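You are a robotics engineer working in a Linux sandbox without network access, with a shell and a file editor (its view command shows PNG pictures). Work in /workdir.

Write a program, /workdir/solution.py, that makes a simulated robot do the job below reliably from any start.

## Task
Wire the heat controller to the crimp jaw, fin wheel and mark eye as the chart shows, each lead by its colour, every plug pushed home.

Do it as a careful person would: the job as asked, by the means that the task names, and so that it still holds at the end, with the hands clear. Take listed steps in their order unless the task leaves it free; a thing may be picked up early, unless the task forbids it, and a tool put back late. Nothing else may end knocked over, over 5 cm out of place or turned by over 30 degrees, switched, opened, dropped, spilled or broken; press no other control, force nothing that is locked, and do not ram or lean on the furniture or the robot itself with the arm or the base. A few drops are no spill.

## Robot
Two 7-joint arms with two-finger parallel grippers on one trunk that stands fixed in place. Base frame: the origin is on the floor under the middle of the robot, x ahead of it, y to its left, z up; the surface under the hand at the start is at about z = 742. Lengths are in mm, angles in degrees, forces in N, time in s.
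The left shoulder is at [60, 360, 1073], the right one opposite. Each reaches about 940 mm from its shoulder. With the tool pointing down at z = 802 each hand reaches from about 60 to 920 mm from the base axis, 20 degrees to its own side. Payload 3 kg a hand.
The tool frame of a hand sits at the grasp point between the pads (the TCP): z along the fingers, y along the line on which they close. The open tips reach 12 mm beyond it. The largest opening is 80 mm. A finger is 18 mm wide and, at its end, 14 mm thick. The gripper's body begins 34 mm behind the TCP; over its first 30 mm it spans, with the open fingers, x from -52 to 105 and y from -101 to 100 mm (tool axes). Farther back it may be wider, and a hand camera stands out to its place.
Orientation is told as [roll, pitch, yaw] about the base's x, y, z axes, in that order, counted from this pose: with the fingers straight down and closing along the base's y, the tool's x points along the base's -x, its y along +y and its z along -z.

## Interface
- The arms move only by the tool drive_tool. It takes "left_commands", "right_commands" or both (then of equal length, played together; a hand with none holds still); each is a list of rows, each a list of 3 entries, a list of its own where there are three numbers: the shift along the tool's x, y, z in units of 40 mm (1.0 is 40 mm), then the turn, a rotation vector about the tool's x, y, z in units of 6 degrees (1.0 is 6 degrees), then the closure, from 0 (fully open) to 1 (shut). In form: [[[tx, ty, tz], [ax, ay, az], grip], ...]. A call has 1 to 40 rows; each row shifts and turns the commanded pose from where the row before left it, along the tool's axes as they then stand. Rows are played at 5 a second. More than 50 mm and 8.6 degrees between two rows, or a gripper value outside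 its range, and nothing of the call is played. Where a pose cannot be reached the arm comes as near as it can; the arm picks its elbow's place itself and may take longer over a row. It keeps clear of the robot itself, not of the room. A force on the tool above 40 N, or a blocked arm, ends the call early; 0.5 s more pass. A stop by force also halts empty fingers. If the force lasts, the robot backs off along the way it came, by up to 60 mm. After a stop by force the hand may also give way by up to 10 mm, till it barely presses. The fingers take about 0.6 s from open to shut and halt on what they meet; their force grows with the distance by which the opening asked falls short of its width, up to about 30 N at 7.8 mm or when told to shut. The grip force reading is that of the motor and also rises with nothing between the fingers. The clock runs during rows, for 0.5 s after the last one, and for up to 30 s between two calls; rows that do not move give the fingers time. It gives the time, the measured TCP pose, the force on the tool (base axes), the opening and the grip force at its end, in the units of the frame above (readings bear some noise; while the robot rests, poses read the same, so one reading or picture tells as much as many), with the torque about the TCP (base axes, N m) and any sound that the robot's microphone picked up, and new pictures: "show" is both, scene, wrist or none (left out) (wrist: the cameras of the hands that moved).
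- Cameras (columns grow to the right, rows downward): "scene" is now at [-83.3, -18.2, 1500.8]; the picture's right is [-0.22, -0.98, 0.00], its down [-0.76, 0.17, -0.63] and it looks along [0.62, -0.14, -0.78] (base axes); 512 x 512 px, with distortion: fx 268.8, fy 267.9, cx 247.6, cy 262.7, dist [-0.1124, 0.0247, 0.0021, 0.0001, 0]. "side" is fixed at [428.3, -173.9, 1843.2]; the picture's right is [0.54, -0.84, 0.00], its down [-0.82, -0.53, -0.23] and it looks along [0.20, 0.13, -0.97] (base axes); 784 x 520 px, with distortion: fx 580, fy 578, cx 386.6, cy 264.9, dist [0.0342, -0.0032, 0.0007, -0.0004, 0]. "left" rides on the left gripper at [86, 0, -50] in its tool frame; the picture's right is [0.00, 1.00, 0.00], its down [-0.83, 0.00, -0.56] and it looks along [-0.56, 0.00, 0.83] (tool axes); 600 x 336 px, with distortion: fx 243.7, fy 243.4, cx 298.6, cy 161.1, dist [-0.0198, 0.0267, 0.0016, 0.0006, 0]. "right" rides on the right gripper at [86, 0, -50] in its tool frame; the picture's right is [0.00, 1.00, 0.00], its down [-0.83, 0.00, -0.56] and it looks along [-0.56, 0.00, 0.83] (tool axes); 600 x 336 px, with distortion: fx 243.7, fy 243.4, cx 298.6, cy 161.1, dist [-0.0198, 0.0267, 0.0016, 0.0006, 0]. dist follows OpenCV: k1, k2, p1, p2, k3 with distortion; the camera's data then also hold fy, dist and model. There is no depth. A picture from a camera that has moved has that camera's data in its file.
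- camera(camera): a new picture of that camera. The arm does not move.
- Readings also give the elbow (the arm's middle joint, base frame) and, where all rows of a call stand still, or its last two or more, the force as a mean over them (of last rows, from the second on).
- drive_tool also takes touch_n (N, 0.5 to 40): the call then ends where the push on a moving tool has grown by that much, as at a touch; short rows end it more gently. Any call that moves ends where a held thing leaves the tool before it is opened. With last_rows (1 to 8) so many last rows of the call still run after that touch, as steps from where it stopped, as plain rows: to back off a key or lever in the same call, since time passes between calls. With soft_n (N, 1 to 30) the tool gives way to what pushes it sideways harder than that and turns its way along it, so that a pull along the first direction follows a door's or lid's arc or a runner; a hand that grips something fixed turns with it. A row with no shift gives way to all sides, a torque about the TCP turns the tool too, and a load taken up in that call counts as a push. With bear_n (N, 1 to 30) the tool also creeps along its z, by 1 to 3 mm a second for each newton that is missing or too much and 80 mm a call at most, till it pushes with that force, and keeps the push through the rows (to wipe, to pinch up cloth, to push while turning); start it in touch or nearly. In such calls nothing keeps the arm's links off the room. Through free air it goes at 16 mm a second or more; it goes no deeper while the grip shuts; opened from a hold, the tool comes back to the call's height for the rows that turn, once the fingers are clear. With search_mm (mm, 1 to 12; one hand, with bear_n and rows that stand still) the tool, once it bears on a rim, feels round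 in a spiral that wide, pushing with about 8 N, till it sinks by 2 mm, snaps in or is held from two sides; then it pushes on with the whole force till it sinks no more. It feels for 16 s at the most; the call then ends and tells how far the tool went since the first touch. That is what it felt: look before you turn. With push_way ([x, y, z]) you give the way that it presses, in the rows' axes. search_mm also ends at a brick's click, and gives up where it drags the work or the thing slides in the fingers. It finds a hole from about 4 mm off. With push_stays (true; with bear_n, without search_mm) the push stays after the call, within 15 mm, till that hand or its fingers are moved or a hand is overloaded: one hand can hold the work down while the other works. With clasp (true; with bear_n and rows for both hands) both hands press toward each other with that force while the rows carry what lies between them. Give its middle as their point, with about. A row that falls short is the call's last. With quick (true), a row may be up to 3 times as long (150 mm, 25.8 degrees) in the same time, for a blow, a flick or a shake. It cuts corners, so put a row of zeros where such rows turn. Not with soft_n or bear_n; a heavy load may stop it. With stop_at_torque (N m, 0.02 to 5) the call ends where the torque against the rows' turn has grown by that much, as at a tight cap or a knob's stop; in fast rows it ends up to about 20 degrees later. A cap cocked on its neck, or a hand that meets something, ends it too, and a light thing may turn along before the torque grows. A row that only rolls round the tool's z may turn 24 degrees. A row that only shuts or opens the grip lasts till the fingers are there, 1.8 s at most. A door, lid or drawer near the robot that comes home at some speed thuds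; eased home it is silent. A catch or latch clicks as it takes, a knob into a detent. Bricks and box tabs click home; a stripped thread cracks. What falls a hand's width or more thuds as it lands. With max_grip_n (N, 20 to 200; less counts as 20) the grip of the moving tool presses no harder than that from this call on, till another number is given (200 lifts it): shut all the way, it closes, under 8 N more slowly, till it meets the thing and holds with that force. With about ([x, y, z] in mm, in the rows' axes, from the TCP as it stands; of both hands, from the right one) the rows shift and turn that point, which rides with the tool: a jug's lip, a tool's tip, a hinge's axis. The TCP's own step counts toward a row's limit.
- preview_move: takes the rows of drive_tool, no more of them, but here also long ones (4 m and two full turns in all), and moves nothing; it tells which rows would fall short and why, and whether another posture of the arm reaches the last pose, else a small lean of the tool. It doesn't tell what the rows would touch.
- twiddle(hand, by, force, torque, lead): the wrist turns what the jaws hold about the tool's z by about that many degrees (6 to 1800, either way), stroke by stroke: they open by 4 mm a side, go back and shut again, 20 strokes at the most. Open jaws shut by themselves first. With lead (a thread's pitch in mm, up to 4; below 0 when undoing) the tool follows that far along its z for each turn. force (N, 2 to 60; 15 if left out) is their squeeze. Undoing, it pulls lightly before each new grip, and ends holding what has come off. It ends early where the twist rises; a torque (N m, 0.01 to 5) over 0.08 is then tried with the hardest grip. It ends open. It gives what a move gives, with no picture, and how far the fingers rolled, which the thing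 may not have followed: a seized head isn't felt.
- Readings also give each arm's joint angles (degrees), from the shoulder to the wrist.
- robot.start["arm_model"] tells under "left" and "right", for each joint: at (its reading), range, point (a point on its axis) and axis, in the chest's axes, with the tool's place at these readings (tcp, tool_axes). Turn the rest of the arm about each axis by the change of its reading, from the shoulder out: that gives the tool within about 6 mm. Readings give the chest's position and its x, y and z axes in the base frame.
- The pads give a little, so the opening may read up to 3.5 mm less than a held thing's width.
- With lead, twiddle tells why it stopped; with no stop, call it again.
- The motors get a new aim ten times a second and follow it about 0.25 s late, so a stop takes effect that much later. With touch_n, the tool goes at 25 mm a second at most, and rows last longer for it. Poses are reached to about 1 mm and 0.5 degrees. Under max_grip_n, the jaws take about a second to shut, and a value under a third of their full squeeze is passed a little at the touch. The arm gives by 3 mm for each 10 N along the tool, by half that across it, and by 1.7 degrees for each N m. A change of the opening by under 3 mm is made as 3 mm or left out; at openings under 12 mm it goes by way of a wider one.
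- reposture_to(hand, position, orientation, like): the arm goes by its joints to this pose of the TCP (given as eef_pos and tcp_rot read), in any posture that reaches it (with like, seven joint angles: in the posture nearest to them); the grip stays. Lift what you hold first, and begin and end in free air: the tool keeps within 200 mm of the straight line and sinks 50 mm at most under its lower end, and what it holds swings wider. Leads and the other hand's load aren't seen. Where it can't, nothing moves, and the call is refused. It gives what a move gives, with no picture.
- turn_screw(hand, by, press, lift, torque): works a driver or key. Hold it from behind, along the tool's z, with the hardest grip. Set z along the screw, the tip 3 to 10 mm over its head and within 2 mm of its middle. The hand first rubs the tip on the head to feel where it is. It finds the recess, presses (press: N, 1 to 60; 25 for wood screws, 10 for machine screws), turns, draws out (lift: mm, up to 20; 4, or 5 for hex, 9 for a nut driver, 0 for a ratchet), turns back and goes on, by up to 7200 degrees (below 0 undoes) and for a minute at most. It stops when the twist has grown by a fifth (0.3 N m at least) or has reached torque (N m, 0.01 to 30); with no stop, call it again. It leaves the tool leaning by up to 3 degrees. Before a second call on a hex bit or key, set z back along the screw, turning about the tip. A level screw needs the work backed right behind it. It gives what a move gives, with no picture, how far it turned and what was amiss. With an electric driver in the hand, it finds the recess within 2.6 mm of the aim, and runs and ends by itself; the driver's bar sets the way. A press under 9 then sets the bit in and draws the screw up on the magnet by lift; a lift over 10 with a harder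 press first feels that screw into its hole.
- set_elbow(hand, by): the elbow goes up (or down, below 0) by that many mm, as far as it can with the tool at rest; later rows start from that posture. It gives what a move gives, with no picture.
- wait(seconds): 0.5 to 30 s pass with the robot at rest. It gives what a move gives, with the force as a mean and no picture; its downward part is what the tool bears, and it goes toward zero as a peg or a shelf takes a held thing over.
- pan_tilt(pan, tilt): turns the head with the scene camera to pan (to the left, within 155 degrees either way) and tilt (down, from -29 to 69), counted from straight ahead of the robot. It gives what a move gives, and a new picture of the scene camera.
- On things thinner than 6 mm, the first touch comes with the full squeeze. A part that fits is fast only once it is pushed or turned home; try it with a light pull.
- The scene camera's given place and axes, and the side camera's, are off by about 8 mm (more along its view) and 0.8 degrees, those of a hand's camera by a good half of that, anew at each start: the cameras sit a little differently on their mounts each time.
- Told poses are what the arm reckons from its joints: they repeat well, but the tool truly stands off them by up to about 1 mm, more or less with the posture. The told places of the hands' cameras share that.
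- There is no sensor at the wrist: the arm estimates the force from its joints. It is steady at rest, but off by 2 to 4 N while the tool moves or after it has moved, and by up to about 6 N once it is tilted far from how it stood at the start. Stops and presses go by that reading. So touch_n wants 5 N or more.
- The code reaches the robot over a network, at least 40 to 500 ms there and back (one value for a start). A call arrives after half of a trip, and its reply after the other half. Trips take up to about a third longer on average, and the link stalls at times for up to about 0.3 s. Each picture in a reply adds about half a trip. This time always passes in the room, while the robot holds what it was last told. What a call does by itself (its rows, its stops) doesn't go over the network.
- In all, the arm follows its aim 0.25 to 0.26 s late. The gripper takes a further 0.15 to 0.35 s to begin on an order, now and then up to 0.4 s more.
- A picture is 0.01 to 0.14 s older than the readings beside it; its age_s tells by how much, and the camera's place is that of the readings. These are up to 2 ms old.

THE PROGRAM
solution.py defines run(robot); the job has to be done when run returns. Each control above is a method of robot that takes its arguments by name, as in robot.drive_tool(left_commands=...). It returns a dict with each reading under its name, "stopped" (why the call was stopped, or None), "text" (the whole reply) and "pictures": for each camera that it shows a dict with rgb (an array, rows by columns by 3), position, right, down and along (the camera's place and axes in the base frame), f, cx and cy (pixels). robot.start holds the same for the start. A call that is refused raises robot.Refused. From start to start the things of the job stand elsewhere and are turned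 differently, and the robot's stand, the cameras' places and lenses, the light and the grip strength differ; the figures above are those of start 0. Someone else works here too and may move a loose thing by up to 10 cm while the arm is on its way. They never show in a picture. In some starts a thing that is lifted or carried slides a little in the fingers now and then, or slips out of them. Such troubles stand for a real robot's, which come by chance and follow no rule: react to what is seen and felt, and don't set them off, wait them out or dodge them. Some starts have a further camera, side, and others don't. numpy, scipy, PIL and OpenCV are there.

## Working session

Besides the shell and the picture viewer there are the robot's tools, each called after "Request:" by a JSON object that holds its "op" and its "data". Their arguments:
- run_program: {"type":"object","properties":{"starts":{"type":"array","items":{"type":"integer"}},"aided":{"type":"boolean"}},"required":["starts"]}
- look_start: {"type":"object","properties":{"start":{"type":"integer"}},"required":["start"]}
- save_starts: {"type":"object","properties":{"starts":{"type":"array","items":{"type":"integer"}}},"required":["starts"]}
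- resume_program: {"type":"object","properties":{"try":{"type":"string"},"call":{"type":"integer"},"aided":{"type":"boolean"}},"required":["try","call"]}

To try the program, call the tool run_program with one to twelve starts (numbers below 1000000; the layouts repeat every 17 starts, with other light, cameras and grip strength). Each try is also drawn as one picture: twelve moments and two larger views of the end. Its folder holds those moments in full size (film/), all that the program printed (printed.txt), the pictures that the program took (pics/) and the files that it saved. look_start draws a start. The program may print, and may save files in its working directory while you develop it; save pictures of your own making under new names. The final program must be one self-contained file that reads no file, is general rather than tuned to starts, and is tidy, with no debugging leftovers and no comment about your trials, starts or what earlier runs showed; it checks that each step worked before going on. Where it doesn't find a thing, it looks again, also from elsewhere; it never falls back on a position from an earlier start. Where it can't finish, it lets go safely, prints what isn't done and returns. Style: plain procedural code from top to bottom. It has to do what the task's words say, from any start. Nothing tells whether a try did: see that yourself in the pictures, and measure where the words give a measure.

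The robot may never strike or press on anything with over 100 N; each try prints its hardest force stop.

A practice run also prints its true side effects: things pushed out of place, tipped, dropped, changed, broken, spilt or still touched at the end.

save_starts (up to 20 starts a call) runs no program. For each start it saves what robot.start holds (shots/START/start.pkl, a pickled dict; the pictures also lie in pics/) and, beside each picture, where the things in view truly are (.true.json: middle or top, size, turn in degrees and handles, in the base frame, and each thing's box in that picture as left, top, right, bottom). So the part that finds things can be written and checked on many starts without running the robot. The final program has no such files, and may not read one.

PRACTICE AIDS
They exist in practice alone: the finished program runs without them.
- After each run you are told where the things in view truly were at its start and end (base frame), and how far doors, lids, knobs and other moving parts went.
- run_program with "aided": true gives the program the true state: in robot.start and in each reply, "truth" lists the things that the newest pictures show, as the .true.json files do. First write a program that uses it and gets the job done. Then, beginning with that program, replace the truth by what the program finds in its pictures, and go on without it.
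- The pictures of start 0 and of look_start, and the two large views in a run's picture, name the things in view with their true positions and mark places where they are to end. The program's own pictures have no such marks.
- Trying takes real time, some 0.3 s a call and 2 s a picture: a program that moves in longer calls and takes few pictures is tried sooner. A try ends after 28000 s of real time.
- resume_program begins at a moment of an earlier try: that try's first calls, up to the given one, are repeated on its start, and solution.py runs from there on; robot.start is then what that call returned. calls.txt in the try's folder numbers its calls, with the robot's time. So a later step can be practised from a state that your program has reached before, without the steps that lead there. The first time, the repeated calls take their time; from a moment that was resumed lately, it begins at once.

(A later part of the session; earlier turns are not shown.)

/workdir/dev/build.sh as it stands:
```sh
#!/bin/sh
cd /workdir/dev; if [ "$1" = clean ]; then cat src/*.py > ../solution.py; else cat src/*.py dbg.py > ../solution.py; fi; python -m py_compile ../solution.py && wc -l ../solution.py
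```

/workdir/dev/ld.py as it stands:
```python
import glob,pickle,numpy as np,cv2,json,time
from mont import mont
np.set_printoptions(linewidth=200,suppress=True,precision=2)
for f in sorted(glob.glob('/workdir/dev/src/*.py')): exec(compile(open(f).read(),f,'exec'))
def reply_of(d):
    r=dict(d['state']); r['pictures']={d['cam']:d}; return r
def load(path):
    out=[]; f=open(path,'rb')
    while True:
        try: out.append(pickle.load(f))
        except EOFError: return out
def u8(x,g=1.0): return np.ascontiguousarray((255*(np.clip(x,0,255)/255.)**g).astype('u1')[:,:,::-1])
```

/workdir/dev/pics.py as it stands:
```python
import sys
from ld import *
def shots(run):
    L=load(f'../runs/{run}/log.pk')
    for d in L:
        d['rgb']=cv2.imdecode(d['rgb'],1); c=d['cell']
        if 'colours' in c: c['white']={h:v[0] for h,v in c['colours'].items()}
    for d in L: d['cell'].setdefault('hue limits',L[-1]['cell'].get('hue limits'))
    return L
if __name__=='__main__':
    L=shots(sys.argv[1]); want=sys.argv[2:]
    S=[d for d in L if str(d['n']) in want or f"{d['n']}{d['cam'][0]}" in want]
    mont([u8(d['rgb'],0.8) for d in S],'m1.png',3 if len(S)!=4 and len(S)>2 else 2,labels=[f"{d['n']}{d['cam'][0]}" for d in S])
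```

```bash
cd /workdir/dev && ./build.sh && cat src/45_plan.py dbg.py
```

```text
1591 ../solution.py


# ---------------------------------------------------------------- planning the order

# Here places are complex numbers: to the right along the row of devices, and toward them.
# A lead lies like two stiff legs that meet in a bend. Its state has a bit for each seated end,
# and a move, given as (state, end), seats one more.
LEG = 228.0
BEND_WIDTH = 62.0
MOVES = ((0, 0), (0, 1), (1, 1), (2, 0))
STATES = np.arange(4 ** len(CHART))
LEAD_STATES = STATES[:, None] >> 2 * np.arange(len(CHART)) & 3
BLOCKED_COST = 2.5
SWEPT_COST = 0.7
DRAG_COSTS = np.array([[2.5, 2.5], [0.9, 2.0], [2.0, 0.9], [0.4, 0.4]])
TWIST_COST = 2.0
FENCE_COST = 6.0
SHIFT_COST = 1.4


def flat(cell, points):
    measures = row_measures(cell, points)
    return measures[..., 0] - 1j * measures[..., 1]


def unit(value):
    return value / (abs(value) + 1e-9)


def leg_points(lay):
    """Points on each leg, from the plug's tip to the middle of the bend."""
    ends, heads, bend, share = lay["ends"][:, None], lay["heads"][:, None], lay["bend"], np.linspace(0.0, 1.0, 14)
    beside = bend + BEND_WIDTH * unit(np.sum(ends - bend)) * np.array([[1j], [-1j]])
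    cable = ((1 - share) ** 3 * (ends - 28.0 * heads) + 3 * share * (1 - share) ** 2 * (ends - 90.0 * heads)
             + 3 * share ** 2 * (1 - share) * beside + share ** 3 * bend)
    return np.hstack([ends + heads * np.array([26.0, 10.0 + 5j, 10.0 - 5j, -10.0 + 5j, -10.0 - 5j]), cable])


def carry_end(lay, end, goal, seated, give):
    """How a lead lies once one end is brought to a goal, and the points that it sweeps on the way."""
    ends, heads, bend, swept = lay["ends"].copy(), lay["heads"].copy(), lay["bend"], []
    for place in np.linspace(ends[end], goal, 7)[1:]:
        ends[end] = place
        for _ in range(3):
            bend = place + LEG * unit(bend - place)
            miss = (LEG - abs(bend - ends[1 - end])) * unit(bend - ends[1 - end])
            bend, ends[1 - end] = bend + (1 - give) * miss, ends[1 - end] - give * miss
        swept.append(bend + np.outer(ends - bend, [0.0, 0.15, 0.3, 0.45]))
    if give:
        heads[1 - end] *= unit((ends[1 - end] - bend) / (lay["ends"][1 - end] - lay["bend"])) ** 0.8
    heads[end] = 1j if seated else 1j * unit((goal - bend) / 1j) ** 0.9
    return {"ends": ends, "heads": heads, "bend": bend}, np.ravel(swept[1:])


def hindrance(takes, points, softness):
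    """From 0 to 1, how much the points are in the way of taking each plug, given as its place and heading."""
    local = (points - takes[0][:, None]) / takes[1][:, None]
    gaps = np.hypot(np.maximum(np.abs(local.real - 5.0) - 21.0, 0.0), np.maximum(np.abs(local.imag) - 22.0, 0.0))
    return 1.0 - ramp(gaps.min(axis=1, initial=999.0), 0.0, softness)


def strain(lay, end, goal):
    """The cost of bringing an end to a goal past the other leg, or of shoving it back along its own: either twists the lead."""
    spread = (1 - 2 * end) * np.angle((goal - lay["bend"]) / (lay["ends"][1 - end] - lay["bend"]), deg=True)
    return TWIST_COST * (ramp(spread, 10.0, -6.0) + ramp(LEG - abs(goal - lay["bend"]), 40.0, 130.0))


def foresee(cell, lead):
    """Adds to a lead what each of its moves takes, sweeps and costs, and where it lies in each state."""
    lays, sweeps = {0: lead["lay"]}, []
    for state, end in MOVES:
        give = 0.0 if (state | lead["state"]) >> 1 - end & 1 else 0.05
        lays[state | 1 << end], swept = carry_end(lays[state], end, lead["homes"][end], True, give)
        sweeps.append(swept)
    takes = np.array([(lays[state]["ends"][end], lays[state]["heads"][end]) for state, end in MOVES]).T
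    legs = np.array([leg_points(lays[state]) for state in range(4)])
    overhangs = [np.add.outer([lead["homes"][end] + 14j for end in (0, 1) if state >> end & 1], np.arange(-90.0, 91.0, 30.0)).ravel()
                 for state in range(4)]
    points = [np.append(lead["seen"] if state == lead["state"] and len(lead["seen"]) else legs[state], overhangs[state])
              for state in range(4)]
    faces = np.concatenate([np.arange(low[0] - 15.0, high[0] + 25.0, 20.0) - 1j * (high[1] - 6.0) for low, high in device_boxes(cell)])
    own = np.array([hindrance(takes[:, [move]], np.concatenate([legs[state][1 - end, :12], overhangs[state], faces]), 20.0)[0]
                    for move, (state, end) in enumerate(MOVES)])
    own = np.maximum(own, ramp(100.0 * np.abs(takes[1].real) - 17.0 * takes[1].imag + takes[0].imag, -45.0, -5.0))
    for move, (state, end) in enumerate(MOVES):
        if state == lead["state"] and len(lead["seen"]):
            own[move] = lead["awkward"][end]
        elif lead["awkward"][end] and abs(takes[0, move] - lead["lay"]["ends"][end]) < 20.0:
            own[move] = max(own[move], 1.0 if state == lead["state"] else 0.5)
    own += ramp(np.abs(np.angle(takes[1] / 1j, deg=True)), 55.0, 115.0)
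    own += 0.4 * ramp(np.abs(takes[0][:, None] - flat(cell, SHOULDERS)).min(axis=1), 550.0, 470.0)
    own = BLOCKED_COST * own + [strain(lays[state], end, lead["homes"][end]) * (state == 0) for state, end in MOVES]
    return dict(lead, takes=takes, sweeps=sweeps, legs=legs, points=points, own=own)


def drag(lead, before, after, other):
    """What it costs, in each state of another lead, to move a lead's legs: whatever lies on them goes along."""
    gaps = np.abs(before.reshape(-1, 1, 1, 1) - other["legs"]).min(axis=3)
    sideways = np.abs(before[:, :, None] - after[:, None]).min(axis=2)
    shares = ramp(gaps, 36.0, 16.0) * ramp(0.7 * sideways + 0.3 * np.abs(after - before), 20.0, 110.0).reshape(-1, 1, 1)
    on_top = (np.arange(4)[:, None] & ~other["state"]) >> np.arange(2) & 1 | (other["colour"] in lead["under"])
    return (shares.max(axis=0) * on_top * DRAG_COSTS).sum(axis=1)


def clash(lead, other):
    """What each move of a lead costs on account of another lead, in each of that one's states."""
    costs = np.stack([BLOCKED_COST * hindrance(lead["takes"], points, 8.0 if state == other["state"] else 22.0)
                      for state, points in enumerate(other["points"])], axis=1)
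    swept = np.stack([SWEPT_COST * hindrance(other["takes"], points, 10.0) for points in lead["sweeps"]])
    for move, (state, end) in enumerate(MOVES):
        costs[:, state] += swept[:, move]
        costs[move] += drag(lead, lead["legs"][state], lead["legs"][state | 1 << end], other)
    left, right = other["homes"].real
    if left < lead["homes"][0].real and lead["homes"][1].real < right:
        costs[:, 3] += FENCE_COST * ramp(right - left, 150.0, 360.0) ** 3
    return costs


def order_costs(leads, clashes):
    """For each end of each lead: the cost of the whole job if it is seated next and the rest in the best order."""
    steps = np.full((len(leads), 2, len(STATES)), np.inf)
    for index, lead in enumerate(leads):
        costs = lead["own"][:, None] + sum(clashes[index, other][:, LEAD_STATES[:, other]]
                                           for other in range(len(leads)) if other != index)
        for move, (state, end) in enumerate(MOVES):
            np.copyto(steps[index, end], costs[move], where=LEAD_STATES[:, index] == state)
    after = STATES | 1 << np.arange(2 * len(leads)).reshape(-1, 2, 1)
    rest = np.zeros(len(STATES))
    for _ in range(2 * len(leads)):
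        totals = steps + rest[after]
        rest = np.append(totals.min(axis=(0, 1))[:-1], 0.0)
    return totals[..., sum(lead["state"] << 2 * index for index, lead in enumerate(leads))]


def model_lead(cell, overview, colour):
    """A lead as the overview shows it: its left end goes to its left socket. An end that isn't seen counts as done."""
    sockets = sorted(CHART[colour], key=lambda socket: flat(cell, socket_place(cell, socket)).real)
    homes = np.array([flat(cell, socket_place(cell, socket)) - 1j * SEATED_DEPTH for socket in sockets])
    free = [end for end in (0, 1) if sockets[end] not in cell["seated"]]
    found = sorted((plug for plug in overview["plugs"] if plug["colour"] == colour),
                   key=lambda plug: 0.15 * failures_at(cell, colour, plug["place"], "look") - plug["score"])[:len(free)]
    found.sort(key=lambda plug: flat(cell, plug["place"] - 60.0 * ahead(plug["yaw"])).real)
    plugs, ends, heads, awkward = dict(zip(free, found)), homes.copy(), np.array([1j, 1j]), [False, False]
    alone = {"covered": {colour: overview["covered"][colour]}, "plugs": found}
    for end, plug in plugs.items():
        ends[end], heads[end] = flat(cell, plug["place"]), 1j * np.exp(1j * np.radians(plug["yaw"] - cell["yaw"]))
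        awkward[end] = not ready_to_plug(cell, alone, plug, sockets[end])
    seen = flat(cell, overview["covered"][colour][::3])
    spans = np.abs(seen[:, None] - ends)
    bends = np.append(seen[spans.max(axis=1) < LEG + 40.0], np.mean(ends - 0.7 * LEG * heads))
    seen = seen[spans.sum(axis=1) < 2 * LEG + 90.0]
    bend = bends[np.argmax(np.abs(bends[:, None] - ends).min(axis=1))]
    for end in (0, 1, 0, 1):
        bend = ends[end] + LEG * unit(bend - ends[end])
    return {"colour": colour, "sockets": sockets, "homes": homes, "plugs": plugs, "awkward": awkward, "seen": seen,
            "state": sum(1 << end for end in (0, 1) if end not in plugs), "lay": {"ends": ends, "heads": heads, "bend": bend},
            "under": [upper for lower, upper in overview["crossings"] if lower == colour]}


def shifts_of(cell, leads, clashes, index, end):
    """The spots that a loose plug might be moved to, each with the cost of the whole job by way of it."""
    lead, others = leads[index], [other for other in range(len(leads)) if other != index]
    here, sibling, loose = lead["lay"]["ends"][end], lead["lay"]["ends"][1 - end], 1 - end in lead["plugs"]
    hindered = sum(hindrance(lead["takes"], leads[other]["points"][leads[other]["state"]], 8.0) for other in others)
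    tried = flat(cell, np.reshape(cell["shifts"][lead["colour"]], (-1, 3)))
    effort = SHIFT_COST + 0.3 * len(tried) + 0.5 * min(hindered[MOVES.index((lead["state"], end))], 1.0)
    for spot in np.add.outer(here.real + np.arange(-240.0, 241.0, 24.0), -1j * np.arange(75.0, 200.0, 28.0)).ravel():
        if abs(spot - sibling) > 380.0 or abs(spot.real) > 470.0 or (spot - sibling).real * (2 * end - 1) < 20.0:
            continue
        lay, swept = carry_end(lead["lay"], end, spot, False, 0.05 * loose)
        if abs(spot - here) < 35.0 and abs(np.angle(lay["heads"][end] / lead["lay"]["heads"][end], deg=True)) < 30.0:
            continue
        awkward = [flag and other != end for other, flag in enumerate(lead["awkward"])]
        trial = list(leads)
        trial[index] = foresee(cell, dict(lead, lay=lay, awkward=awkward, seen=[]))
        changed = dict(clashes)
        cost = effort + abs(spot - here) / 400.0 + ramp(-lay["bend"].imag, 320.0, 420.0)
        cost += 0.7 * np.exp(-(np.abs(tried - spot) / 40.0) ** 2).sum() + strain(lead["lay"], end, spot)
        for other in others:
            changed[index, other], changed[other, index] = clash(trial[index], leads[other]), clash(dict(leads[other], under=[lead["colour"]]), trial[index])
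            lying = [state == leads[other]["state"] for state, _ in MOVES]
            cost += SWEPT_COST * hindrance(leads[other]["takes"][:, lying], swept, 10.0).sum()
            cost += drag(lead, lead["legs"][lead["state"]], trial[index]["legs"][lead["state"]], leads[other])[leads[other]["state"]]
            cost += 1.5 * hindrance(np.array([[spot], [lay["heads"][end]]]), leads[other]["points"][leads[other]["state"]], 25.0)[0]
        place = row_place(cell, spot.real, -spot.imag, PLUG_RADIUS)
        yield cost + order_costs(trial, changed).min(), {"place": place, "yaw": cell["yaw"] + 0.6 * np.angle(lay["heads"][end] / 1j, deg=True)}


def choose_move(cell, overview):
    """The plug to deal with next, its socket, and the spot to move it to first if that pays; None if none is seen."""
    leads = [foresee(cell, model_lead(cell, overview, colour)) for colour in COLOURS]
    clashes = {(index, other): clash(lead, leads[other]) for index, lead in enumerate(leads)
               for other in range(len(leads)) if other != index}
    costs = order_costs(leads, clashes)
    ends = [(index, end, plug, lead["sockets"][end]) for index, lead in enumerate(leads) for end, plug in lead["plugs"].items()]
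    sight = dict(overview, plugs=[plug for _, _, plug, _ in ends])
    moves = [(costs[index, end] - 0.05 * bool(leads[index]["state"]), plug, socket, None)
             for index, end, plug, socket in ends if ready_to_plug(cell, sight, plug, socket)]
    if min((move[0] for move in moves), default=np.inf) > SHIFT_COST + 0.2:
        moves += [(cost, plug, socket, spot) for index, end, plug, socket in ends
                  for cost, spot in shifts_of(cell, leads, clashes, index, end)]
    return min(moves, key=lambda move: move[0])[1:] if moves else None


import pickle, time, functools
_T = open('trace.txt', 'w'); _S = {'n': 0, 'depth': 0, 'cell': None, 'truth': None, 'short': []}
def _f(x):
    if isinstance(x, np.ndarray): return str(np.round(x, 1).tolist()) if x.size < 8 else 'arr'
    if isinstance(x, (float, np.floating)): return f'{x:.2f}'
    if isinstance(x, dict):
        if 'robot' in x: return ''
        if 'covered' in x: return 'sight(' + ' '.join(_f(p) for p in x['plugs'] if p['score'] > 0.8) + ')'
        if 'rgb' in x: return 'view'
        if 'grip' in x: return f"way(d{x['hold']['distance']:.0f} c{x['cost']:.0f} {_f(x['grip'])}->{_f(x['laid'])})"
        if 'colour' in x: return f"{x['colour'][0]}<{x['place'][0]:.0f},{x['place'][1]:.0f},{x['yaw']:.0f};{x['score']:.2f}>"
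        return '{' + ','.join(f'{k}:{_f(v)}' for k, v in x.items()) + '}'
    if isinstance(x, (list, tuple)): return '[' + ','.join(_f(v) for v in x) + ']'
    return str(x)
def _log(*a): print('  ' * _S['depth'], *a, file=_T, flush=True)
def _wrap(name, args=True, short=False):
    f = globals()[name]
    @functools.wraps(f)
    def g(*a, **k):
        _log('>', name, '' if name == 'carry' else ' '.join(_f(x) for x in a if not (isinstance(x, dict) and 'covered' in x)) if args else ''); _S['depth'] += 1; t = time.process_time()
        try: r = f(*a, **k)
        finally: _S['depth'] -= 1
        _log('<', name, _f(r), f'cpu{time.process_time()-t:.1f}')
        if short: _S['short'].append(f"{name[:2]}:{[x for x in a if isinstance(x, dict) and 'colour' in x][0]['colour'][0]}{a[1][0].upper()}{'+' if r else '-'}")
        return r
    globals()[name] = g
class _Robot:
    def __init__(s, r): s.r = r; s.start = r.start; s.Refused = r.Refused
    def __getattr__(s, name):
        def call(**k):
            _S['n'] += 1
            try: r = getattr(s.r, name)(**k)
            except s.r.Refused as e: _log('#', _S['n'], name, 'REFUSED', str(e)[:200]); raise
            if name == 'preview_move': _log('#', _S['n'], 'preview', r['text'][:260].replace('\n', '|')); return r
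            hs = [h for h in HANDS if h + '_commands' in k or k.get('hand') == h]
            extra = [l[:230] for l in r['text'].split('\n') if not l.startswith(('left_', 'right_', 'right joints', 'left joints', 'chest', 'head ', 'time_s'))]
            _log('#', _S['n'], name[:5], r.get('time_s'), *[f"{h[0]} {np.round(pose_of(told_frame(r, h), 0), 1).tolist()} F{r[h+'_contact_force']} o{r[h+'_opening']} J{np.round(r[h+'_joint angles']).astype(int).tolist()}".replace(', ', ',') for h in hs], *extra)
            for cam, p in (r.get('pictures') or {}).items():
                c = _S['cell'] or {}
                d = dict(p); d['rgb'] = cv2.imencode('.jpg', np.asarray(p['rgb']), [cv2.IMWRITE_JPEG_QUALITY, 95, cv2.IMWRITE_JPEG_SAMPLING_FACTOR, cv2.IMWRITE_JPEG_SAMPLING_FACTOR_444])[1]
                d.update(state={k: v for k, v in r.items() if k not in ('pictures', 'truth')}, cam=cam, n=_S['n'], truth=r.get('truth'), cell={k: v for k, v in c.items() if k not in ('robot', 'reply')})
                pickle.dump(d, open('log.pk', 'ab'))
            if r.get('truth') and len(hs) == 1 and _S['cell'] and _S['cell']['closure'][hs[0]] == 1.0:
                place, axes = told_frame(r, hs[0]); yaw = pose_of((place, axes), 0)[3]
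                near = [t for t in r['truth'] if 'plug' in t['name'] and np.linalg.norm(t['centre'] - place) < 30]
                for t in near: _log('  true in hand', t['name'], _f(np.array([*along_and_across(np.array(t['centre']), place, yaw), t['centre'][2] - place[2]])), 'yaw', round(wrap(t['yaw'] + 90 - yaw)), 'tilt', t.get('tilt'))
            return r
        return call
_note = note_reply
def note_reply(cell, reply):
    _S['cell'] = cell; _note(cell, reply)
for _n in ('find_devices', 'take_posture', 'choose_move', 'feel_home', 'press_again', 'shake_off', 'put_back', 'carry', 'look_closely', 'take', 'lower_fingers', 'held_tip', 'find_socket', 'push_home', 'insert', 'lay_down'): _wrap(_n, args=_n not in ('merge_sights',))
for _n in ('plug_in', 'shift_plug'): _wrap(_n, short=True)
_run = run
def run(robot):
    try: _run(_Robot(robot))
    finally:
        c = _S['cell']; _log(_f({k: c.get(k) for k in ('devices', 'yaw', 'bench', 'felt', 'mount', 'white', 'hue limits')}))
        print(len(c['seated']), 'seated;', ' '.join(_S['short']))
```

Request:
{"op": "run_program", "data": {"starts": [24,26,32,40,46,35], "aided": true}}

```text
start 24: the program ran to its end; ended at 1685 s after 716 calls; force stops 0; side effects: none; picture: runs/013_start24/film.png
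truly, at the start (base frame, mm): green lead middle [633.0, -34.0, 743.0]; green plug middle [756.0, 10.0, 747.0], turned -78.0 degrees; green plug middle [754.0, -109.0, 747.0], turned -109.0 degrees; red lead middle [649.0, 116.0, 743.0]; red plug middle [717.0, 210.0, 747.0], turned -59.0 degrees; red plug middle [780.0, 173.0, 747.0], turned -54.0 degrees; yellow lead middle [525.0, -426.0, 743.0]; yellow plug middle [661.0, -506.0, 747.0], turned -129.0 degrees; yellow plug middle [528.0, -547.0, 747.0], turned -145.0 degrees; blue lead middle [566.0, -219.0, 746.0]; blue plug middle [681.0, -126.0, 747.0], turned -67.0 degrees; blue plug middle [672.0, -225.0, 749.0], turned -58.0 degrees; orange lead middle [513.0, -307.0, 743.0]; orange plug middle [637.0, -285.0, 747.0], turned -105.0 degrees; orange plug middle [637.0, -350.0, 747.0], turned -78.0 degrees
truly, at the end (base frame, mm): green lead middle [659.0, -7.0, 760.0]; green plug middle [785.0, 54.0, 784.0], turned -96.0 degrees; green plug middle [769.0, -99.0, 784.0], turned -96.0 degrees; red lead middle [675.0, -2.0, 778.0]; red plug middle [791.0, 106.0, 784.0], turned -96.0 degrees; red plug middle [764.0, -143.0, 784.0], turned 83.0 degrees; yellow lead middle [671.0, -363.0, 769.0]; yellow plug middle [759.0, -188.0, 784.0], turned -95.0 degrees; yellow plug middle [721.0, -551.0, 784.0], turned -96.0 degrees; blue lead middle [658.0, -357.0, 779.0]; blue plug middle [755.0, -233.0, 784.0], turned -97.0 degrees; blue plug middle [732.0, -448.0, 784.0], turned 84.0 degrees; orange lead middle [663.0, -325.0, 768.0]; orange plug middle [750.0, -277.0, 784.0], turned -97.0 degrees; orange plug middle [738.0, -396.0, 784.0], turned -96.0 degrees
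10 seated; sh:gR+ sh:bR+ sh:oR+ pl:oR+ pl:oR+ sh:bR+ sh:bR- sh:bR+ pl:bR+ sh:bR+ sh:oR+ sh:bR+ pl:bR+ pl:yR+ sh:yR+ sh:yR+ pl:oR+ pl:gL+ pl:gR+ sh:rL+ sh:rL+ pl:rR+ sh:rL+ pl:rL+ sh:yR- sh:yR- pl:yR+

start 26: the program ran to its end; ended at 1079 s after 460 calls; force stops 0; side effects: none; picture: runs/013_start26/film.png
truly, at the start (base frame, mm): green lead middle [559.0, 47.0, 745.0]; green plug middle [709.0, 44.0, 748.0], turned -102.0 degrees; green plug middle [638.0, -46.0, 748.0], turned -110.0 degrees; red lead middle [633.0, 283.0, 744.0]; red plug middle [766.0, 255.0, 748.0], turned -128.0 degrees; red plug middle [708.0, 171.0, 748.0], turned -123.0 degrees; yellow lead middle [419.0, -495.0, 744.0]; yellow plug middle [556.0, -448.0, 748.0], turned -78.0 degrees; yellow plug middle [523.0, -533.0, 748.0], turned -60.0 degrees; blue lead middle [559.0, 6.0, 744.0]; blue plug middle [710.0, -2.0, 748.0], turned -102.0 degrees; blue plug middle [631.0, -94.0, 748.0], turned -116.0 degrees; orange lead middle [465.0, -239.0, 744.0]; orange plug middle [561.0, -138.0, 748.0], turned -47.0 degrees; orange plug middle [587.0, -223.0, 748.0], turned -47.0 degrees
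truly, at the end (base frame, mm): green lead middle [606.0, 2.0, 762.0]; green plug middle [735.0, 64.0, 785.0], turned -96.0 degrees; green plug middle [716.0, -89.0, 785.0], turned -97.0 degrees; red lead middle [617.0, 2.0, 767.0]; red plug middle [741.0, 115.0, 785.0], turned -96.0 degrees; red plug middle [711.0, -134.0, 785.0], turned -96.0 degrees; yellow lead middle [615.0, -351.0, 780.0]; yellow plug middle [705.0, -178.0, 785.0], turned -97.0 degrees; yellow plug middle [662.0, -540.0, 786.0], turned -97.0 degrees; blue lead middle [597.0, -312.0, 775.0]; blue plug middle [700.0, -223.0, 785.0], turned -96.0 degrees; blue plug middle [674.0, -437.0, 786.0], turned 83.0 degrees; orange lead middle [568.0, -302.0, 763.0]; orange plug middle [695.0, -267.0, 786.0], turned -97.0 degrees; orange plug middle [680.0, -386.0, 785.0], turned -97.0 degrees
10 seated; sh:bL+ pl:gL+ pl:oR+ pl:oR+ pl:bL+ sh:gR+ pl:yR+ pl:bR+ pl:gR+ pl:rL+ sh:rL+ pl:rL+ sh:yR+ pl:yR+

start 32: the program ran to its end; ended at 2400 s after 923 calls; force stops 0; side effects: none; picture: runs/013_start32/film.png
truly, at the start (base frame, mm): green lead middle [599.0, 62.0, 737.0]; green plug middle [623.0, 212.0, 741.0], turned -27.0 degrees; green plug middle [729.0, 105.0, 741.0], turned -39.0 degrees; red lead middle [682.0, 409.0, 737.0]; red plug middle [807.0, 412.0, 741.0], turned -107.0 degrees; red plug middle [797.0, 329.0, 741.0], turned -113.0 degrees; yellow lead middle [506.0, -373.0, 737.0]; yellow plug middle [578.0, -257.0, 741.0], turned -48.0 degrees; yellow plug middle [638.0, -342.0, 741.0], turned -63.0 degrees; blue lead middle [508.0, -49.0, 738.0]; blue plug middle [643.0, -20.0, 741.0], turned -93.0 degrees; blue plug middle [624.0, -91.0, 741.0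], turned -90.0 degrees; orange lead middle [467.0, -133.0, 739.0]; orange plug middle [585.0, -135.0, 741.0], turned -115.0 degrees; orange plug middle [586.0, -209.0, 741.0], turned -110.0 degrees
truly, at the end (base frame, mm): green lead middle [660.0, 103.0, 768.0]; green plug middle [776.0, 187.0, 779.0], turned 83.0 degrees; green plug middle [754.0, 35.0, 778.0], turned 81.0 degrees; red lead middle [658.0, 129.0, 757.0]; red plug middle [782.0, 239.0, 779.0], turned -98.0 degrees; red plug middle [747.0, -10.0, 779.0], turned -98.0 degrees; yellow lead middle [550.0, -415.0, 747.0]; yellow plug middle [645.0, -359.0, 741.0], turned -81.0 degrees; yellow plug middle [691.0, -416.0, 779.0], turned -98.0 degrees; blue lead middle [571.0, -95.0, 748.0]; blue plug middle [736.0, -99.0, 779.0], turned -98.0 degrees; blue plug middle [634.0, -101.0, 743.0], turned -61.0 degrees; orange lead middle [620.0, -172.0, 767.0]; orange plug middle [725.0, -143.0, 778.0], turned -97.0 degrees; orange plug middle [711.0, -261.0, 779.0], turned -98.0 degrees
Not done: the yellow lead is not plugged into controller 3.
Not done: the blue lead is not plugged into fin wheel probe.
8 seated; sh:bR+ sh:yR+ sh:gL+ pl:gL+ sh:gL+ pl:gL+ sh:bL+ sh:bR+ pl:yR+ sh:oR+ sh:bL+ sh:oR+ sh:oR+ sh:yR+ pl:oR+ pl:oR+ sh:bR- pl:bL+ sh:bR- sh:bR- sh:bR- sh:bR- sh:bR- sh:bR- sh:rL+ pl:rL+ sh:bR- sh:rL+ sh:bR- sh:yR+ sh:bR- sh:rR+ pl:rR+ sh:bR- sh:bR- sh:bR- sh:bR- sh:bR- sh:bR- sh:bR- sh:yR+ sh:bR- sh:bR- sh:bR- sh:bR- sh:yR+ sh:yR+ sh:yR+ sh:bR- sh:bR+

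start 40: the program ran to its end; ended at 1009 s after 462 calls; force stops 0; side effects: none; picture: runs/013_start40/film.png
truly, at the start (base frame, mm): green lead middle [534.0, 94.0, 734.0]; green plug middle [658.0, 52.0, 737.0], turned -125.0 degrees; green plug middle [612.0, -12.0, 738.0], turned -127.0 degrees; red lead middle [449.0, 95.0, 733.0]; red plug middle [566.0, 153.0, 737.0], turned -80.0 degrees; red plug middle [582.0, 74.0, 737.0], turned -80.0 degrees; yellow lead middle [364.0, -448.0, 733.0]; yellow plug middle [490.0, -373.0, 737.0], turned -73.0 degrees; yellow plug middle [486.0, -491.0, 737.0], turned -83.0 degrees; blue lead middle [578.0, -51.0, 733.0]; blue plug middle [722.0, 1.0, 737.0], turned -76.0 degrees; blue plug middle [672.0, -119.0, 737.0], turned -106.0 degrees; orange lead middle [512.0, -368.0, 733.0]; orange plug middle [617.0, -287.0, 737.0], turned -70.0 degrees; orange plug middle [644.0, -363.0, 737.0], turned -70.0 degrees
truly, at the end (base frame, mm): green lead middle [627.0, 63.0, 751.0]; green plug middle [759.0, 116.0, 775.0], turned -101.0 degrees; green plug middle [730.0, -35.0, 775.0], turned -101.0 degrees; red lead middle [638.0, 62.0, 753.0]; red plug middle [768.0, 167.0, 775.0], turned -100.0 degrees; red plug middle [722.0, -79.0, 775.0], turned -101.0 degrees; yellow lead middle [612.0, -290.0, 770.0]; yellow plug middle [713.0, -123.0, 775.0], turned -101.0 degrees; yellow plug middle [645.0, -482.0, 775.0], turned -101.0 degrees; blue lead middle [571.0, -261.0, 756.0]; blue plug middle [705.0, -167.0, 775.0], turned -101.0 degrees; blue plug middle [664.0, -380.0, 775.0], turned -101.0 degrees; orange lead middle [566.0, -244.0, 752.0]; orange plug middle [696.0, -212.0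, 775.0], turned -101.0 degrees; orange plug middle [674.0, -329.0, 775.0], turned -101.0 degrees
10 seated; sh:bR+ pl:oR+ sh:yR+ pl:oR+ pl:bR+ pl:bR+ pl:gR+ sh:rL+ pl:rL+ pl:yR+ pl:yR+ sh:rL+ pl:gL+ pl:rL+

start 46: the program ran to its end; ended at 1230 s after 504 calls; force stops 0; side effects: none; picture: runs/013_start46/film.png
truly, at the start (base frame, mm): green lead middle [449.0, 93.0, 752.0]; green plug middle [544.0, 90.0, 756.0], turned -108.0 degrees; green plug middle [587.0, 92.0, 757.0], turned -119.0 degrees; red lead middle [569.0, 418.0, 752.0]; red plug middle [720.0, 401.0, 756.0], turned -129.0 degrees; red plug middle [611.0, 287.0, 756.0], turned -119.0 degrees; yellow lead middle [523.0, -239.0, 752.0]; yellow plug middle [668.0, -205.0, 756.0], turned -93.0 degrees; yellow plug middle [614.0, -346.0, 756.0], turned -117.0 degrees; blue lead middle [581.0, 72.0, 752.0]; blue plug middle [684.0, 131.0, 756.0], turned -90.0 degrees; blue plug middle [724.0, 33.0, 756.0], turned -91.0 degrees; orange lead middle [582.0, -36.0, 752.0]; orange plug middle [701.0, -74.0, 756.0], turned -126.0 degrees; orange plug middle [684.0, -118.0, 756.0], turned -120.0 degrees
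truly, at the end (base frame, mm): green lead middle [649.0, 189.0, 777.0]; green plug middle [746.0, 115.0, 794.0], turned -90.0 degrees; green plug middle [747.0, 269.0, 794.0], turned -90.0 degrees; red lead middle [640.0, 195.0, 772.0]; red plug middle [748.0, 321.0, 794.0], turned -90.0 degrees; red plug middle [746.0, 69.0, 794.0], turned -89.0 degrees; yellow lead middle [675.0, -158.0, 789.0]; yellow plug middle [746.0, 25.0, 794.0], turned -90.0 degrees; yellow plug middle [743.0, -340.0, 794.0], turned -91.0 degrees; blue lead middle [630.0, -127.0, 774.0]; blue plug middle [745.0, -21.0, 794.0], turned -90.0 degrees; blue plug middle [744.0, -236.0, 794.0], turned -90.0 degrees; orange lead middle [623.0, -124.0, 771.0]; orange plug middle [745.0, -65.0, 794.0], turned -91.0 degrees; orange plug middle [744.0, -184.0, 794.0], turned -90.0 degrees
10 seated; sh:yR+ sh:gL+ pl:rL+ sh:gL+ pl:oR+ pl:bR+ sh:gL+ pl:bL+ pl:oR+ pl:gL+ pl:rL+ sh:gL+ pl:gL+ pl:yR+ pl:yR+

start 35: the program ran to its end; ended at 1480 s after 603 calls; force stops 0; side effects: none; picture: runs/013_start35/film.png
truly, at the start (base frame, mm): green lead middle [505.0, 38.0, 737.0]; green plug middle [642.0, 85.0, 741.0], turned -94.0 degrees; green plug middle [607.0, -70.0, 741.0], turned -117.0 degrees; red lead middle [596.0, 331.0, 737.0]; red plug middle [741.0, 391.0, 741.0], turned -79.0 degrees; red plug middle [693.0, 244.0, 741.0], turned -93.0 degrees; yellow lead middle [482.0, -285.0, 737.0]; yellow plug middle [584.0, -237.0, 741.0], turned -103.0 degrees; yellow plug middle [626.0, -336.0, 741.0], turned -96.0 degrees; blue lead middle [617.0, 14.0, 737.0]; blue plug middle [741.0, 58.0, 741.0], turned -88.0 degrees; blue plug middle [744.0, -22.0, 741.0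], turned -88.0 degrees; orange lead middle [582.0, -206.0, 737.0]; orange plug middle [712.0, -218.0, 741.0], turned -117.0 degrees; orange plug middle [689.0, -251.0, 741.0], turned -81.0 degrees
truly, at the end (base frame, mm): green lead middle [662.0, 110.0, 755.0]; green plug middle [789.0, 172.0, 778.0], turned -97.0 degrees; green plug middle [771.0, 19.0, 778.0], turned -98.0 degrees; red lead middle [673.0, 113.0, 757.0]; red plug middle [795.0, 223.0, 778.0], turned -97.0 degrees; red plug middle [765.0, -26.0, 778.0], turned -97.0 degrees; yellow lead middle [669.0, -243.0, 769.0]; yellow plug middle [760.0, -71.0, 778.0], turned -97.0 degrees; yellow plug middle [716.0, -433.0, 778.0], turned -98.0 degrees; blue lead middle [628.0, -207.0, 759.0]; blue plug middle [755.0, -115.0, 778.0], turned -97.0 degrees; blue plug middle [729.0, -329.0, 778.0], turned -98.0 degrees; orange lead middle [622.0, -205.0, 752.0]; orange plug middle [749.0, -160.0, 778.0], turned -97.0 degrees; orange plug middle [735.0, -278.0, 778.0], turned -97.0 degrees
10 seated; sh:yR+ pl:rL- pl:oR+ sh:yR+ pl:oR+ sh:yR+ pl:bR+ sh:bR+ pl:yR+ sh:yR+ pl:gL+ pl:rL+ sh:yR+ sh:yR+ sh:gR+ sh:rL+ sh:bR+ pl:bR+ pl:gR+ pl:rL+ pl:yR+
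```

```bash
cd /workdir/dev && cat top.py && python top.py 013_start32 0 1 2 3 6 7 8 9 10 11 12 13 14 15 16 17 18 19 20 21
```

```text
import sys,re
from pics import *
def topdown(ds,step=2.0,rights=(-500,480),outs=(-40,360)):
    c=ds[0]['cell']
    grid=plane_grid(row_place(c,0,0,5),rightward(c['yaw']),-ahead(c['yaw']),np.arange(*rights,step),np.arange(*outs,step))
    out=np.zeros(grid.shape,np.float32); best=np.full(grid.shape[:2],1e9)
    for d in ds:
        v=make_view(d,c['mount'][d['cam']]); im,ins=rectify(v,v['rgb'],grid)
        im=im*(90/c['white'][d['cam']]); dist=np.linalg.norm(grid-v['place'],axis=2)+1e6*~ins
        m=(dist<best)&ins; out[m]=im[m]; best=np.minimum(best,dist)
    return u8(out,0.8)
def surveys(run):
    L=shots(run); by={}
    for d in L: by.setdefault(d['n'],[]).append(d)
    S=[ds for n,ds in by.items() if len(ds)==2 and ds[0]['cell'].get('white')]
    if 'failures' not in S[0][0]['cell']: return S
    R=[]
    for ds in S:
        l=[d for d in ds if d['cam']=='left'][0]; second=row_measures(l['cell'],np.array(l['position']))[0]>-195
        if second and R and len(R[-1])==2: R[-1]=R[-1]+ds
        else: R.append(ds)
    return R
if __name__=='__main__':
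    S=surveys(sys.argv[1]); idx=[int(a) for a in sys.argv[2:]] or range(min(len(S),18))
    moves=[]; import re as _re
    L=open(f'../runs/{sys.argv[1]}/trace.txt').read().split('\n'); n=0
    for l in L:
        m=_re.match(r'\s*# (\d+)',l)
        if m: n=int(m.group(1))
        if l.startswith(' < choose_move ['): moves.append((n,l))
    def pic(ds):
        im=topdown(ds); c=ds[0]['cell']; px=lambda p:tuple(int(v) for v in (row_measures(c,np.array([p[0],p[1],0.]))[:2]+[500,40])/2)
        for n,l in moves:
            if 0<=n-ds[-1]['n']<=4:
                a=[float(v) for v in _re.search(r'<(-?\d+),(-?\d+)',l[3:]).groups()]; sp=_re.search(r'place:\[([-\d.]+), ([-\d.]+)',l)
                b=[float(v) for v in sp.groups()] if sp else socket_place(c,tuple(_re.search(r',\[([a-z ]+),(\w+)\]',l).groups()))
                cv2.arrowedLine(im,px(a),px(b),(255,0,255) if sp else (255,255,0),1,cv2.LINE_AA,tipLength=.1)
        return im
    mont([pic(S[i]) for i in idx if i<len(S)],'m1.png',3,labels=[f"{i}:#{S[i][0]['n']}" for i in idx]); print(len(S))
50
```

```bash
cd /workdir/dev && cat sm.py seg.py pl.py pics.py sy.py
```

```text
import sys,re,glob
# compact summary of anything unusual in traces
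for f in sorted(glob.glob(f'/workdir/runs/{sys.argv[1]}/trace.txt')):
    print('==',f.split('/')[-2])
    for i,l in enumerate(open(f)):
        l=l.strip(); 
        m=re.match(r'# (\d+) (\w+)',l)
        if 'REFUSED' in l or 'fall short' in l or 'out of reach' in l: print(i+1,re.sub(r'\(1 is at the shoulder\)|J\[.*?\]|F\[.*?\]|another posture.*','',l)[:170])
        elif m and 'stopped' in l and 'changed by as much' not in l: print(i+1,re.sub(r'J\[.*?\]','',l)[:220])
        elif 'heard' in l and 'heard: snap' not in l: print(i+1,l[:60],l[l.index('heard'):])
        elif re.match(r'< (take None|lower_fingers False|held_tip None|find_socket None|push_home False|insert False|take_posture False|find_devices False|choose_move None|feel_home|shake_off|put_back|carry False)',l): print(i+1,l[:60])
        elif l.startswith('< take ') and not 12.5<float(l.split()[2])<14.2: print(i+1,l[:20])
        elif l.startswith('< held_tip') and not 32<float(l.split()[2])<37: print(i+1,l[:20])
        elif l.startswith('< look_closely') and 'None]' in l: print(i+1,'look_closely None')
import sys,re
# seg.py run first_call last_call : compact trace
L=open(f'/workdir/runs/{sys.argv[1]}/trace.txt').read().split('\n'); on=False; out=[]
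for l in L:
    m=re.match(r'\s*# (\d+)',l)
    if m: on=int(sys.argv[2])<=int(m.group(1))<=int(sys.argv[3])
    if on:
        l=re.sub(r'stops so far: \d+, the hardest at \d+ N|; the commanded pose.*|\(1 is at the shoulder\)|cpu[\d.]+|the force on the tool|drive ','',l.strip())
        if len(sys.argv)<5: l=re.sub(r'J\[.*?\]','',l)
        if l.startswith('true in hand'): out[-1]+=' T'+l.split('plug')[1].replace(', ',',')
        else: out.append(l[:200])
print('\n'.join(out))
from top import *
def vw(d):
    c=dict(d['cell']); c['reply']=reply_of(d); return view_of(c,d['cam'])
def sight_of(d): return read_bench(d['cell'],vw(d))
_sv=surveys
def surveys(run):
    S=_sv(run)
    if S[0][0]['cell']['hue limits'] is None:
        H=learn_hue_limits(S[0][0]['cell'],[vw(d) for d in S[0]])
        for ds in S:
            for d in ds: d['cell']['hue limits']=H
    return S
BGR={'green':(0,255,0),'red':(0,0,255),'yellow':(0,255,255),'blue':(255,120,0),'orange':(0,140,255)}
def plan_pic(ds,step=2.0):
    c=dict(ds[0]['cell']); c.setdefault('failures',[]); c['shifts']={k:v if isinstance(v,list) else [] for k,v in c.get('shifts',dict.fromkeys(COLOURS,0)).items()}
    ov=merge_sights([sight_of(d) for d in ds]); t=time.time(); mv=choose_move(c,ov); t=time.time()-t
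    leads=[foresee(c,model_lead(c,ov,k)) for k in COLOURS]; cl={(i,j):clash(a,b) for i,a in enumerate(leads) for j,b in enumerate(leads) if i!=j}
    im=topdown(ds,step,(-520,480),(-60,400)); px=lambda z:(int((z.real+520)/step),int((-z.imag+60)/step))
    C=order_costs(leads,cl)
    for i,l in enumerate(leads):
        for p in leg_points(l['lay']).ravel(): cv2.circle(im,px(p),1,(255,255,255),-1)
        for e in l['plugs']: cv2.putText(im,f"{C[i,e]:.1f}{'!'*int(l['awkward'][e])}",px(l['lay']['ends'][e]+30j-20),0,.35,BGR[l['colour']],1)
    if mv:
        a=flat(c,mv[0]['place']); b=flat(c,mv[2]['place'] if mv[2] else socket_place(c,mv[1])); cv2.arrowedLine(im,px(a),px(b),(255,0,255) if mv[2] else (255,255,0),2,tipLength=.1)
    print(round(t,1),{l['colour']:l['under'] for l in leads if l['under']}); return im
if __name__=='__main__':
    J=[a.split(':') for a in sys.argv[1:]]; mont([plan_pic(surveys(r)[int(k)]) for r,k in J],'m1.png',3,labels=sys.argv[1:])
def explain(ds):
    c=dict(ds[0]['cell']); c.setdefault('failures',[]); c['shifts']={k:v if isinstance(v,list) else [] for k,v in c.get('shifts',dict.fromkeys(COLOURS,0)).items()}
    ov=merge_sights([sight_of(d) for d in ds]); leads=[foresee(c,model_lead(c,ov,k)) for k in COLOURS]; cl={(i,j):clash(a,b) for i,a in enumerate(leads) for j,b in enumerate(leads) if i!=j}
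    out=[]
    while any(l['state']!=3 for l in leads):
        C=order_costs(leads,cl); i,e=np.unravel_index(np.argmin(C),C.shape); l=leads[i]; m=MOVES.index((l['state'],e)); t=l['takes'][:,m]
        out.append(f"{l['colour'][0]}{'LR'[e]}({t[0].real:.0f},{-t[0].imag:.0f},{np.angle(t[1]/1j,deg=True):.0f}) own{l['own'][m]:.1f} "+''.join(f"{leads[j]['colour'][0]}{cl[i,j][m,leads[j]['state']]:.1f}" for j in range(5) if j!=i and cl[i,j][m,leads[j]['state']]>.1))
        l['state']|=1<<e
    print('; '.join(out))
import sys
from ld import *
def shots(run):
    L=load(f'../runs/{run}/log.pk')
    for d in L:
        d['rgb']=cv2.imdecode(d['rgb'],1); c=d['cell']
        if 'colours' in c: c['white']={h:v[0] for h,v in c['colours'].items()}
    for d in L: d['cell'].setdefault('hue limits',L[-1]['cell'].get('hue limits'))
    return L
if __name__=='__main__':
    L=shots(sys.argv[1]); want=sys.argv[2:]
    S=[d for d in L if str(d['n']) in want or f"{d['n']}{d['cam'][0]}" in want]
    mont([u8(d['rgb'],0.8) for d in S],'m1.png',3 if len(S)!=4 and len(S)>2 else 2,labels=[f"{d['n']}{d['cam'][0]}" for d in S])
# outcome of shifts: where the plug was meant to lie and where the next survey saw it
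import sys,re,glob
from top import *
for run in sys.argv[1:]:
    S=surveys(run); L=open(f'../runs/{run}/trace.txt').read().split('\n'); n=0; rows=[]
    for l in L:
        m=re.match(r'\s*# (\d+)',l)
        if m: n=int(m.group(1))
        if l.startswith(' < choose_move ['): cm=l
        if '> shift_plug' in l: sp=l
        if '< shift_plug True' in l: rows.append((n,cm,sp))
    for n,cm,sp in rows:
        ds=[s for s in S if s[0]['n']>n][0]; c=ds[0]['cell']
        col,x,y,yaw=re.search(r'(\w)<(-?\d+),(-?\d+),(-?\d+)',sp).groups(); d=re.search(r'way\(d(-?\d+)',sp).group(1)
        g=[float(v) for v in re.search(r'place:\[([-\d.]+), ([-\d.]+), [-\d.]+\],yaw:([-\d.]+)',cm).groups()]
        T=[t for dd in ds for t in dd['truth'] if 'plug' in t['name'] and t['name'][0]==col]
        t=min(T,key=lambda t:np.hypot(t['centre'][0]-g[0],t['centre'][1]-g[1]))
        f=lambda p:np.round(row_measures(c,np.array([p[0],p[1],0.]))[:2]).astype(int)
        print(run[-7:],col,'d',d.rjust(3),'from',f((float(x),float(y))),round(float(yaw)-c['yaw']),'to',f(g),round(g[2]-c['yaw']),'off',f(t['centre'])-f(g),'yaw',round(wrap(t['yaw']+90-c['yaw'])))
```

View /workdir/dev/m1.png

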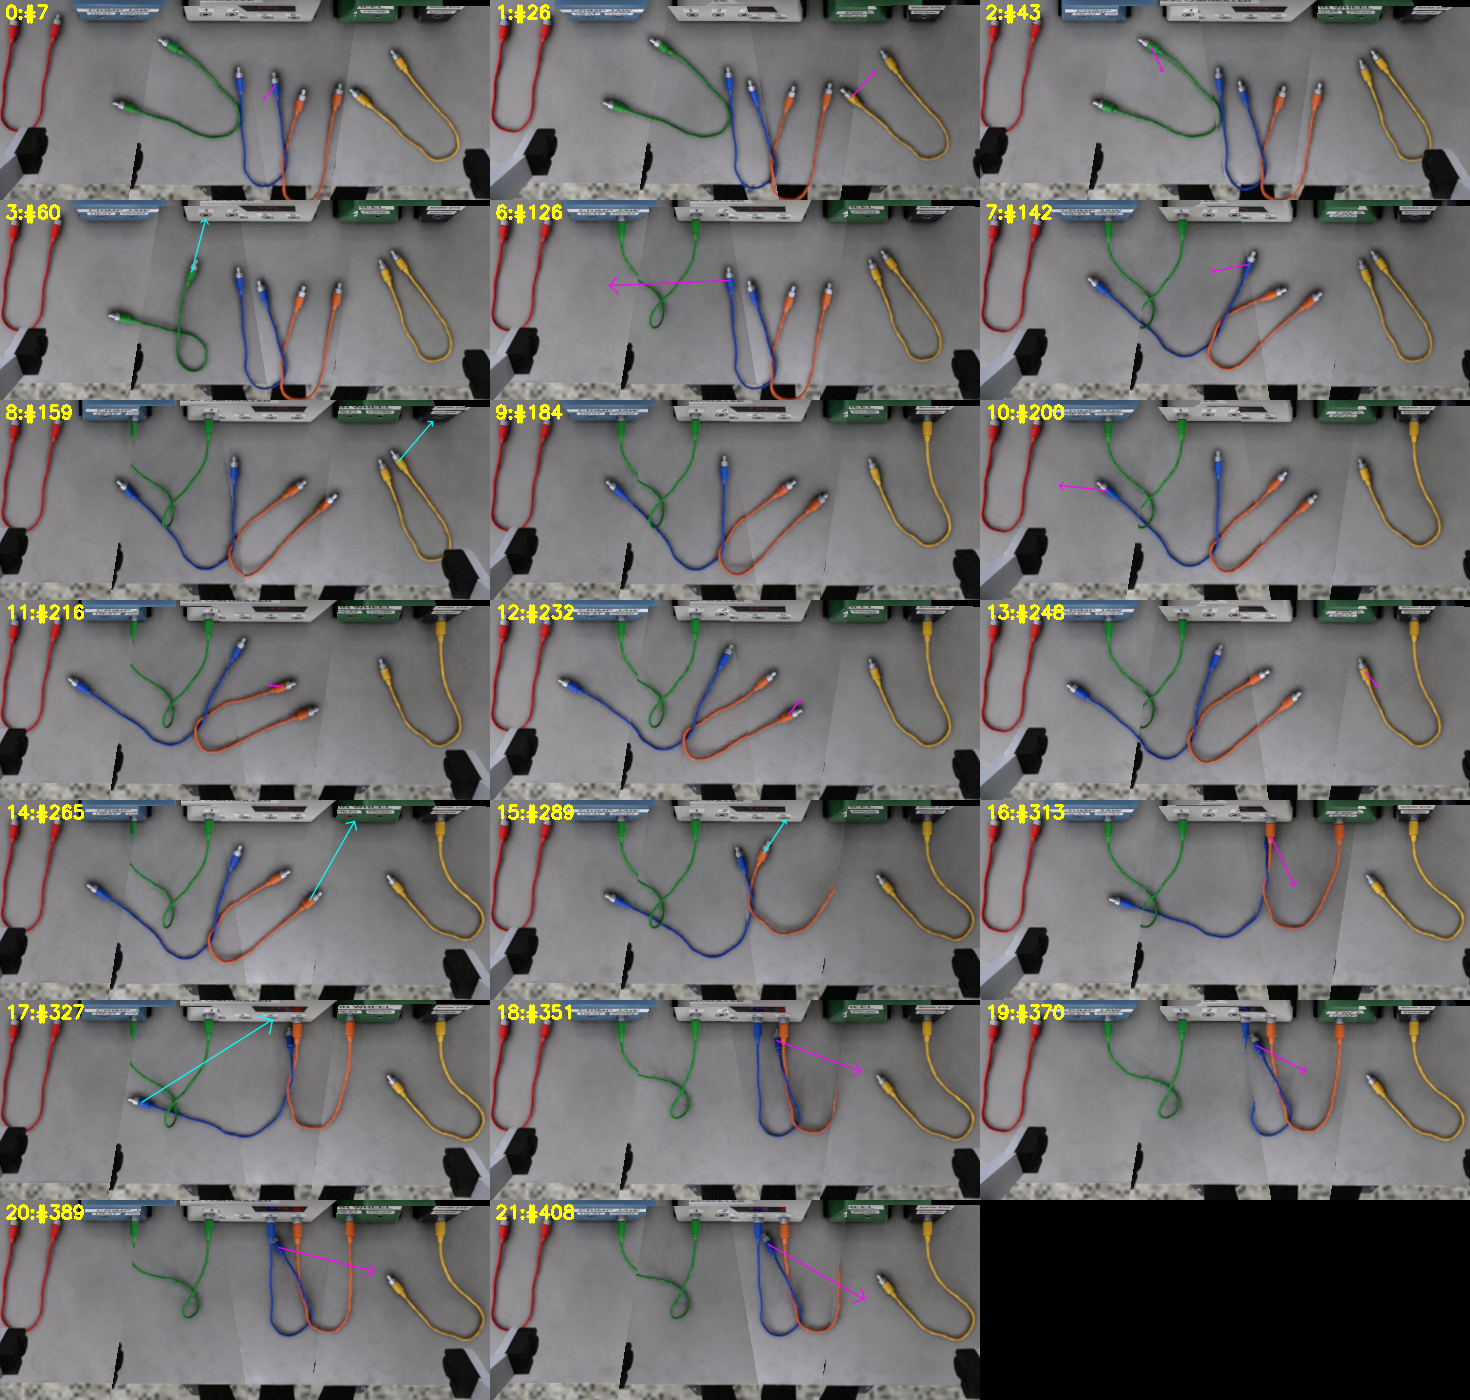

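```bash
cd /workdir/dev && python sm.py '013_start32' | head -90
```

```text
== 013_start32
104 < take 3.30 cpu0.0
689 < take 0.00 cpu0.0
722 < held_tip 30.75 cpu
769 < take 3.30 cpu0.0
773 < carry False cpu0.0
780 < put_back None cpu0.0
804 < take 3.30 cpu0.0
808 < carry False cpu0.0
815 < put_back None cpu0.0
839 < take 3.90 cpu0.0
843 < carry False cpu0.0
850 < put_back None cpu0.0
872 < take 0.00 cpu0.0
898 < take 3.90 cpu0.0
902 < carry False cpu0.0
909 < put_back None cpu0.0
933 < take 3.60 cpu0.0
937 < carry False cpu0.0
944 < put_back None cpu0.0
1060 < take 3.90 cpu0.0
1064 < carry False cpu0.0
1071 < put_back None cpu0.0
1130 < take 3.90 cpu0.0
1134 < carry False cpu0.0
1141 < put_back None cpu0.0
1199 < take 3.60 cpu0.0
1203 < carry False cpu0.0
1210 < put_back None cpu0.0
1326 < take 5.10 cpu0.0
1330 < carry False cpu0.0
1337 < put_back None cpu0.0
1361 < take 3.60 cpu0.0
1365 < carry False cpu0.0
1372 < put_back None cpu0.0
1395 < take 3.00 cpu0.0
1399 < carry False cpu0.0
1406 < put_back None cpu0.0
1422 < take None cpu0.0
1443 < lower_fingers False cpu0.0
1444 < take None cpu0.0
1470 < take 3.60 cpu0.0
1474 < carry False cpu0.0
1481 < put_back None cpu0.0
1505 < take 3.60 cpu0.0
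1509 < carry False cpu0.0
1516 < put_back None cpu0.0
1571 < lower_fingers False cpu0.0
1572 < take None cpu0.0
1598 < take 5.40 cpu0.0
1602 < carry False cpu0.0
1609 < put_back None cpu0.0
1633 < take 3.90 cpu0.0
1637 < carry False cpu0.0
1645 < put_back None cpu0.0
1669 < take 3.30 cpu0.0
1673 < carry False cpu0.0
1681 < put_back None cpu0.0
1705 < take 3.60 cpu0.0
1806 < take 0.00 cpu0.0
1831 < take 3.30 cpu0.0
```

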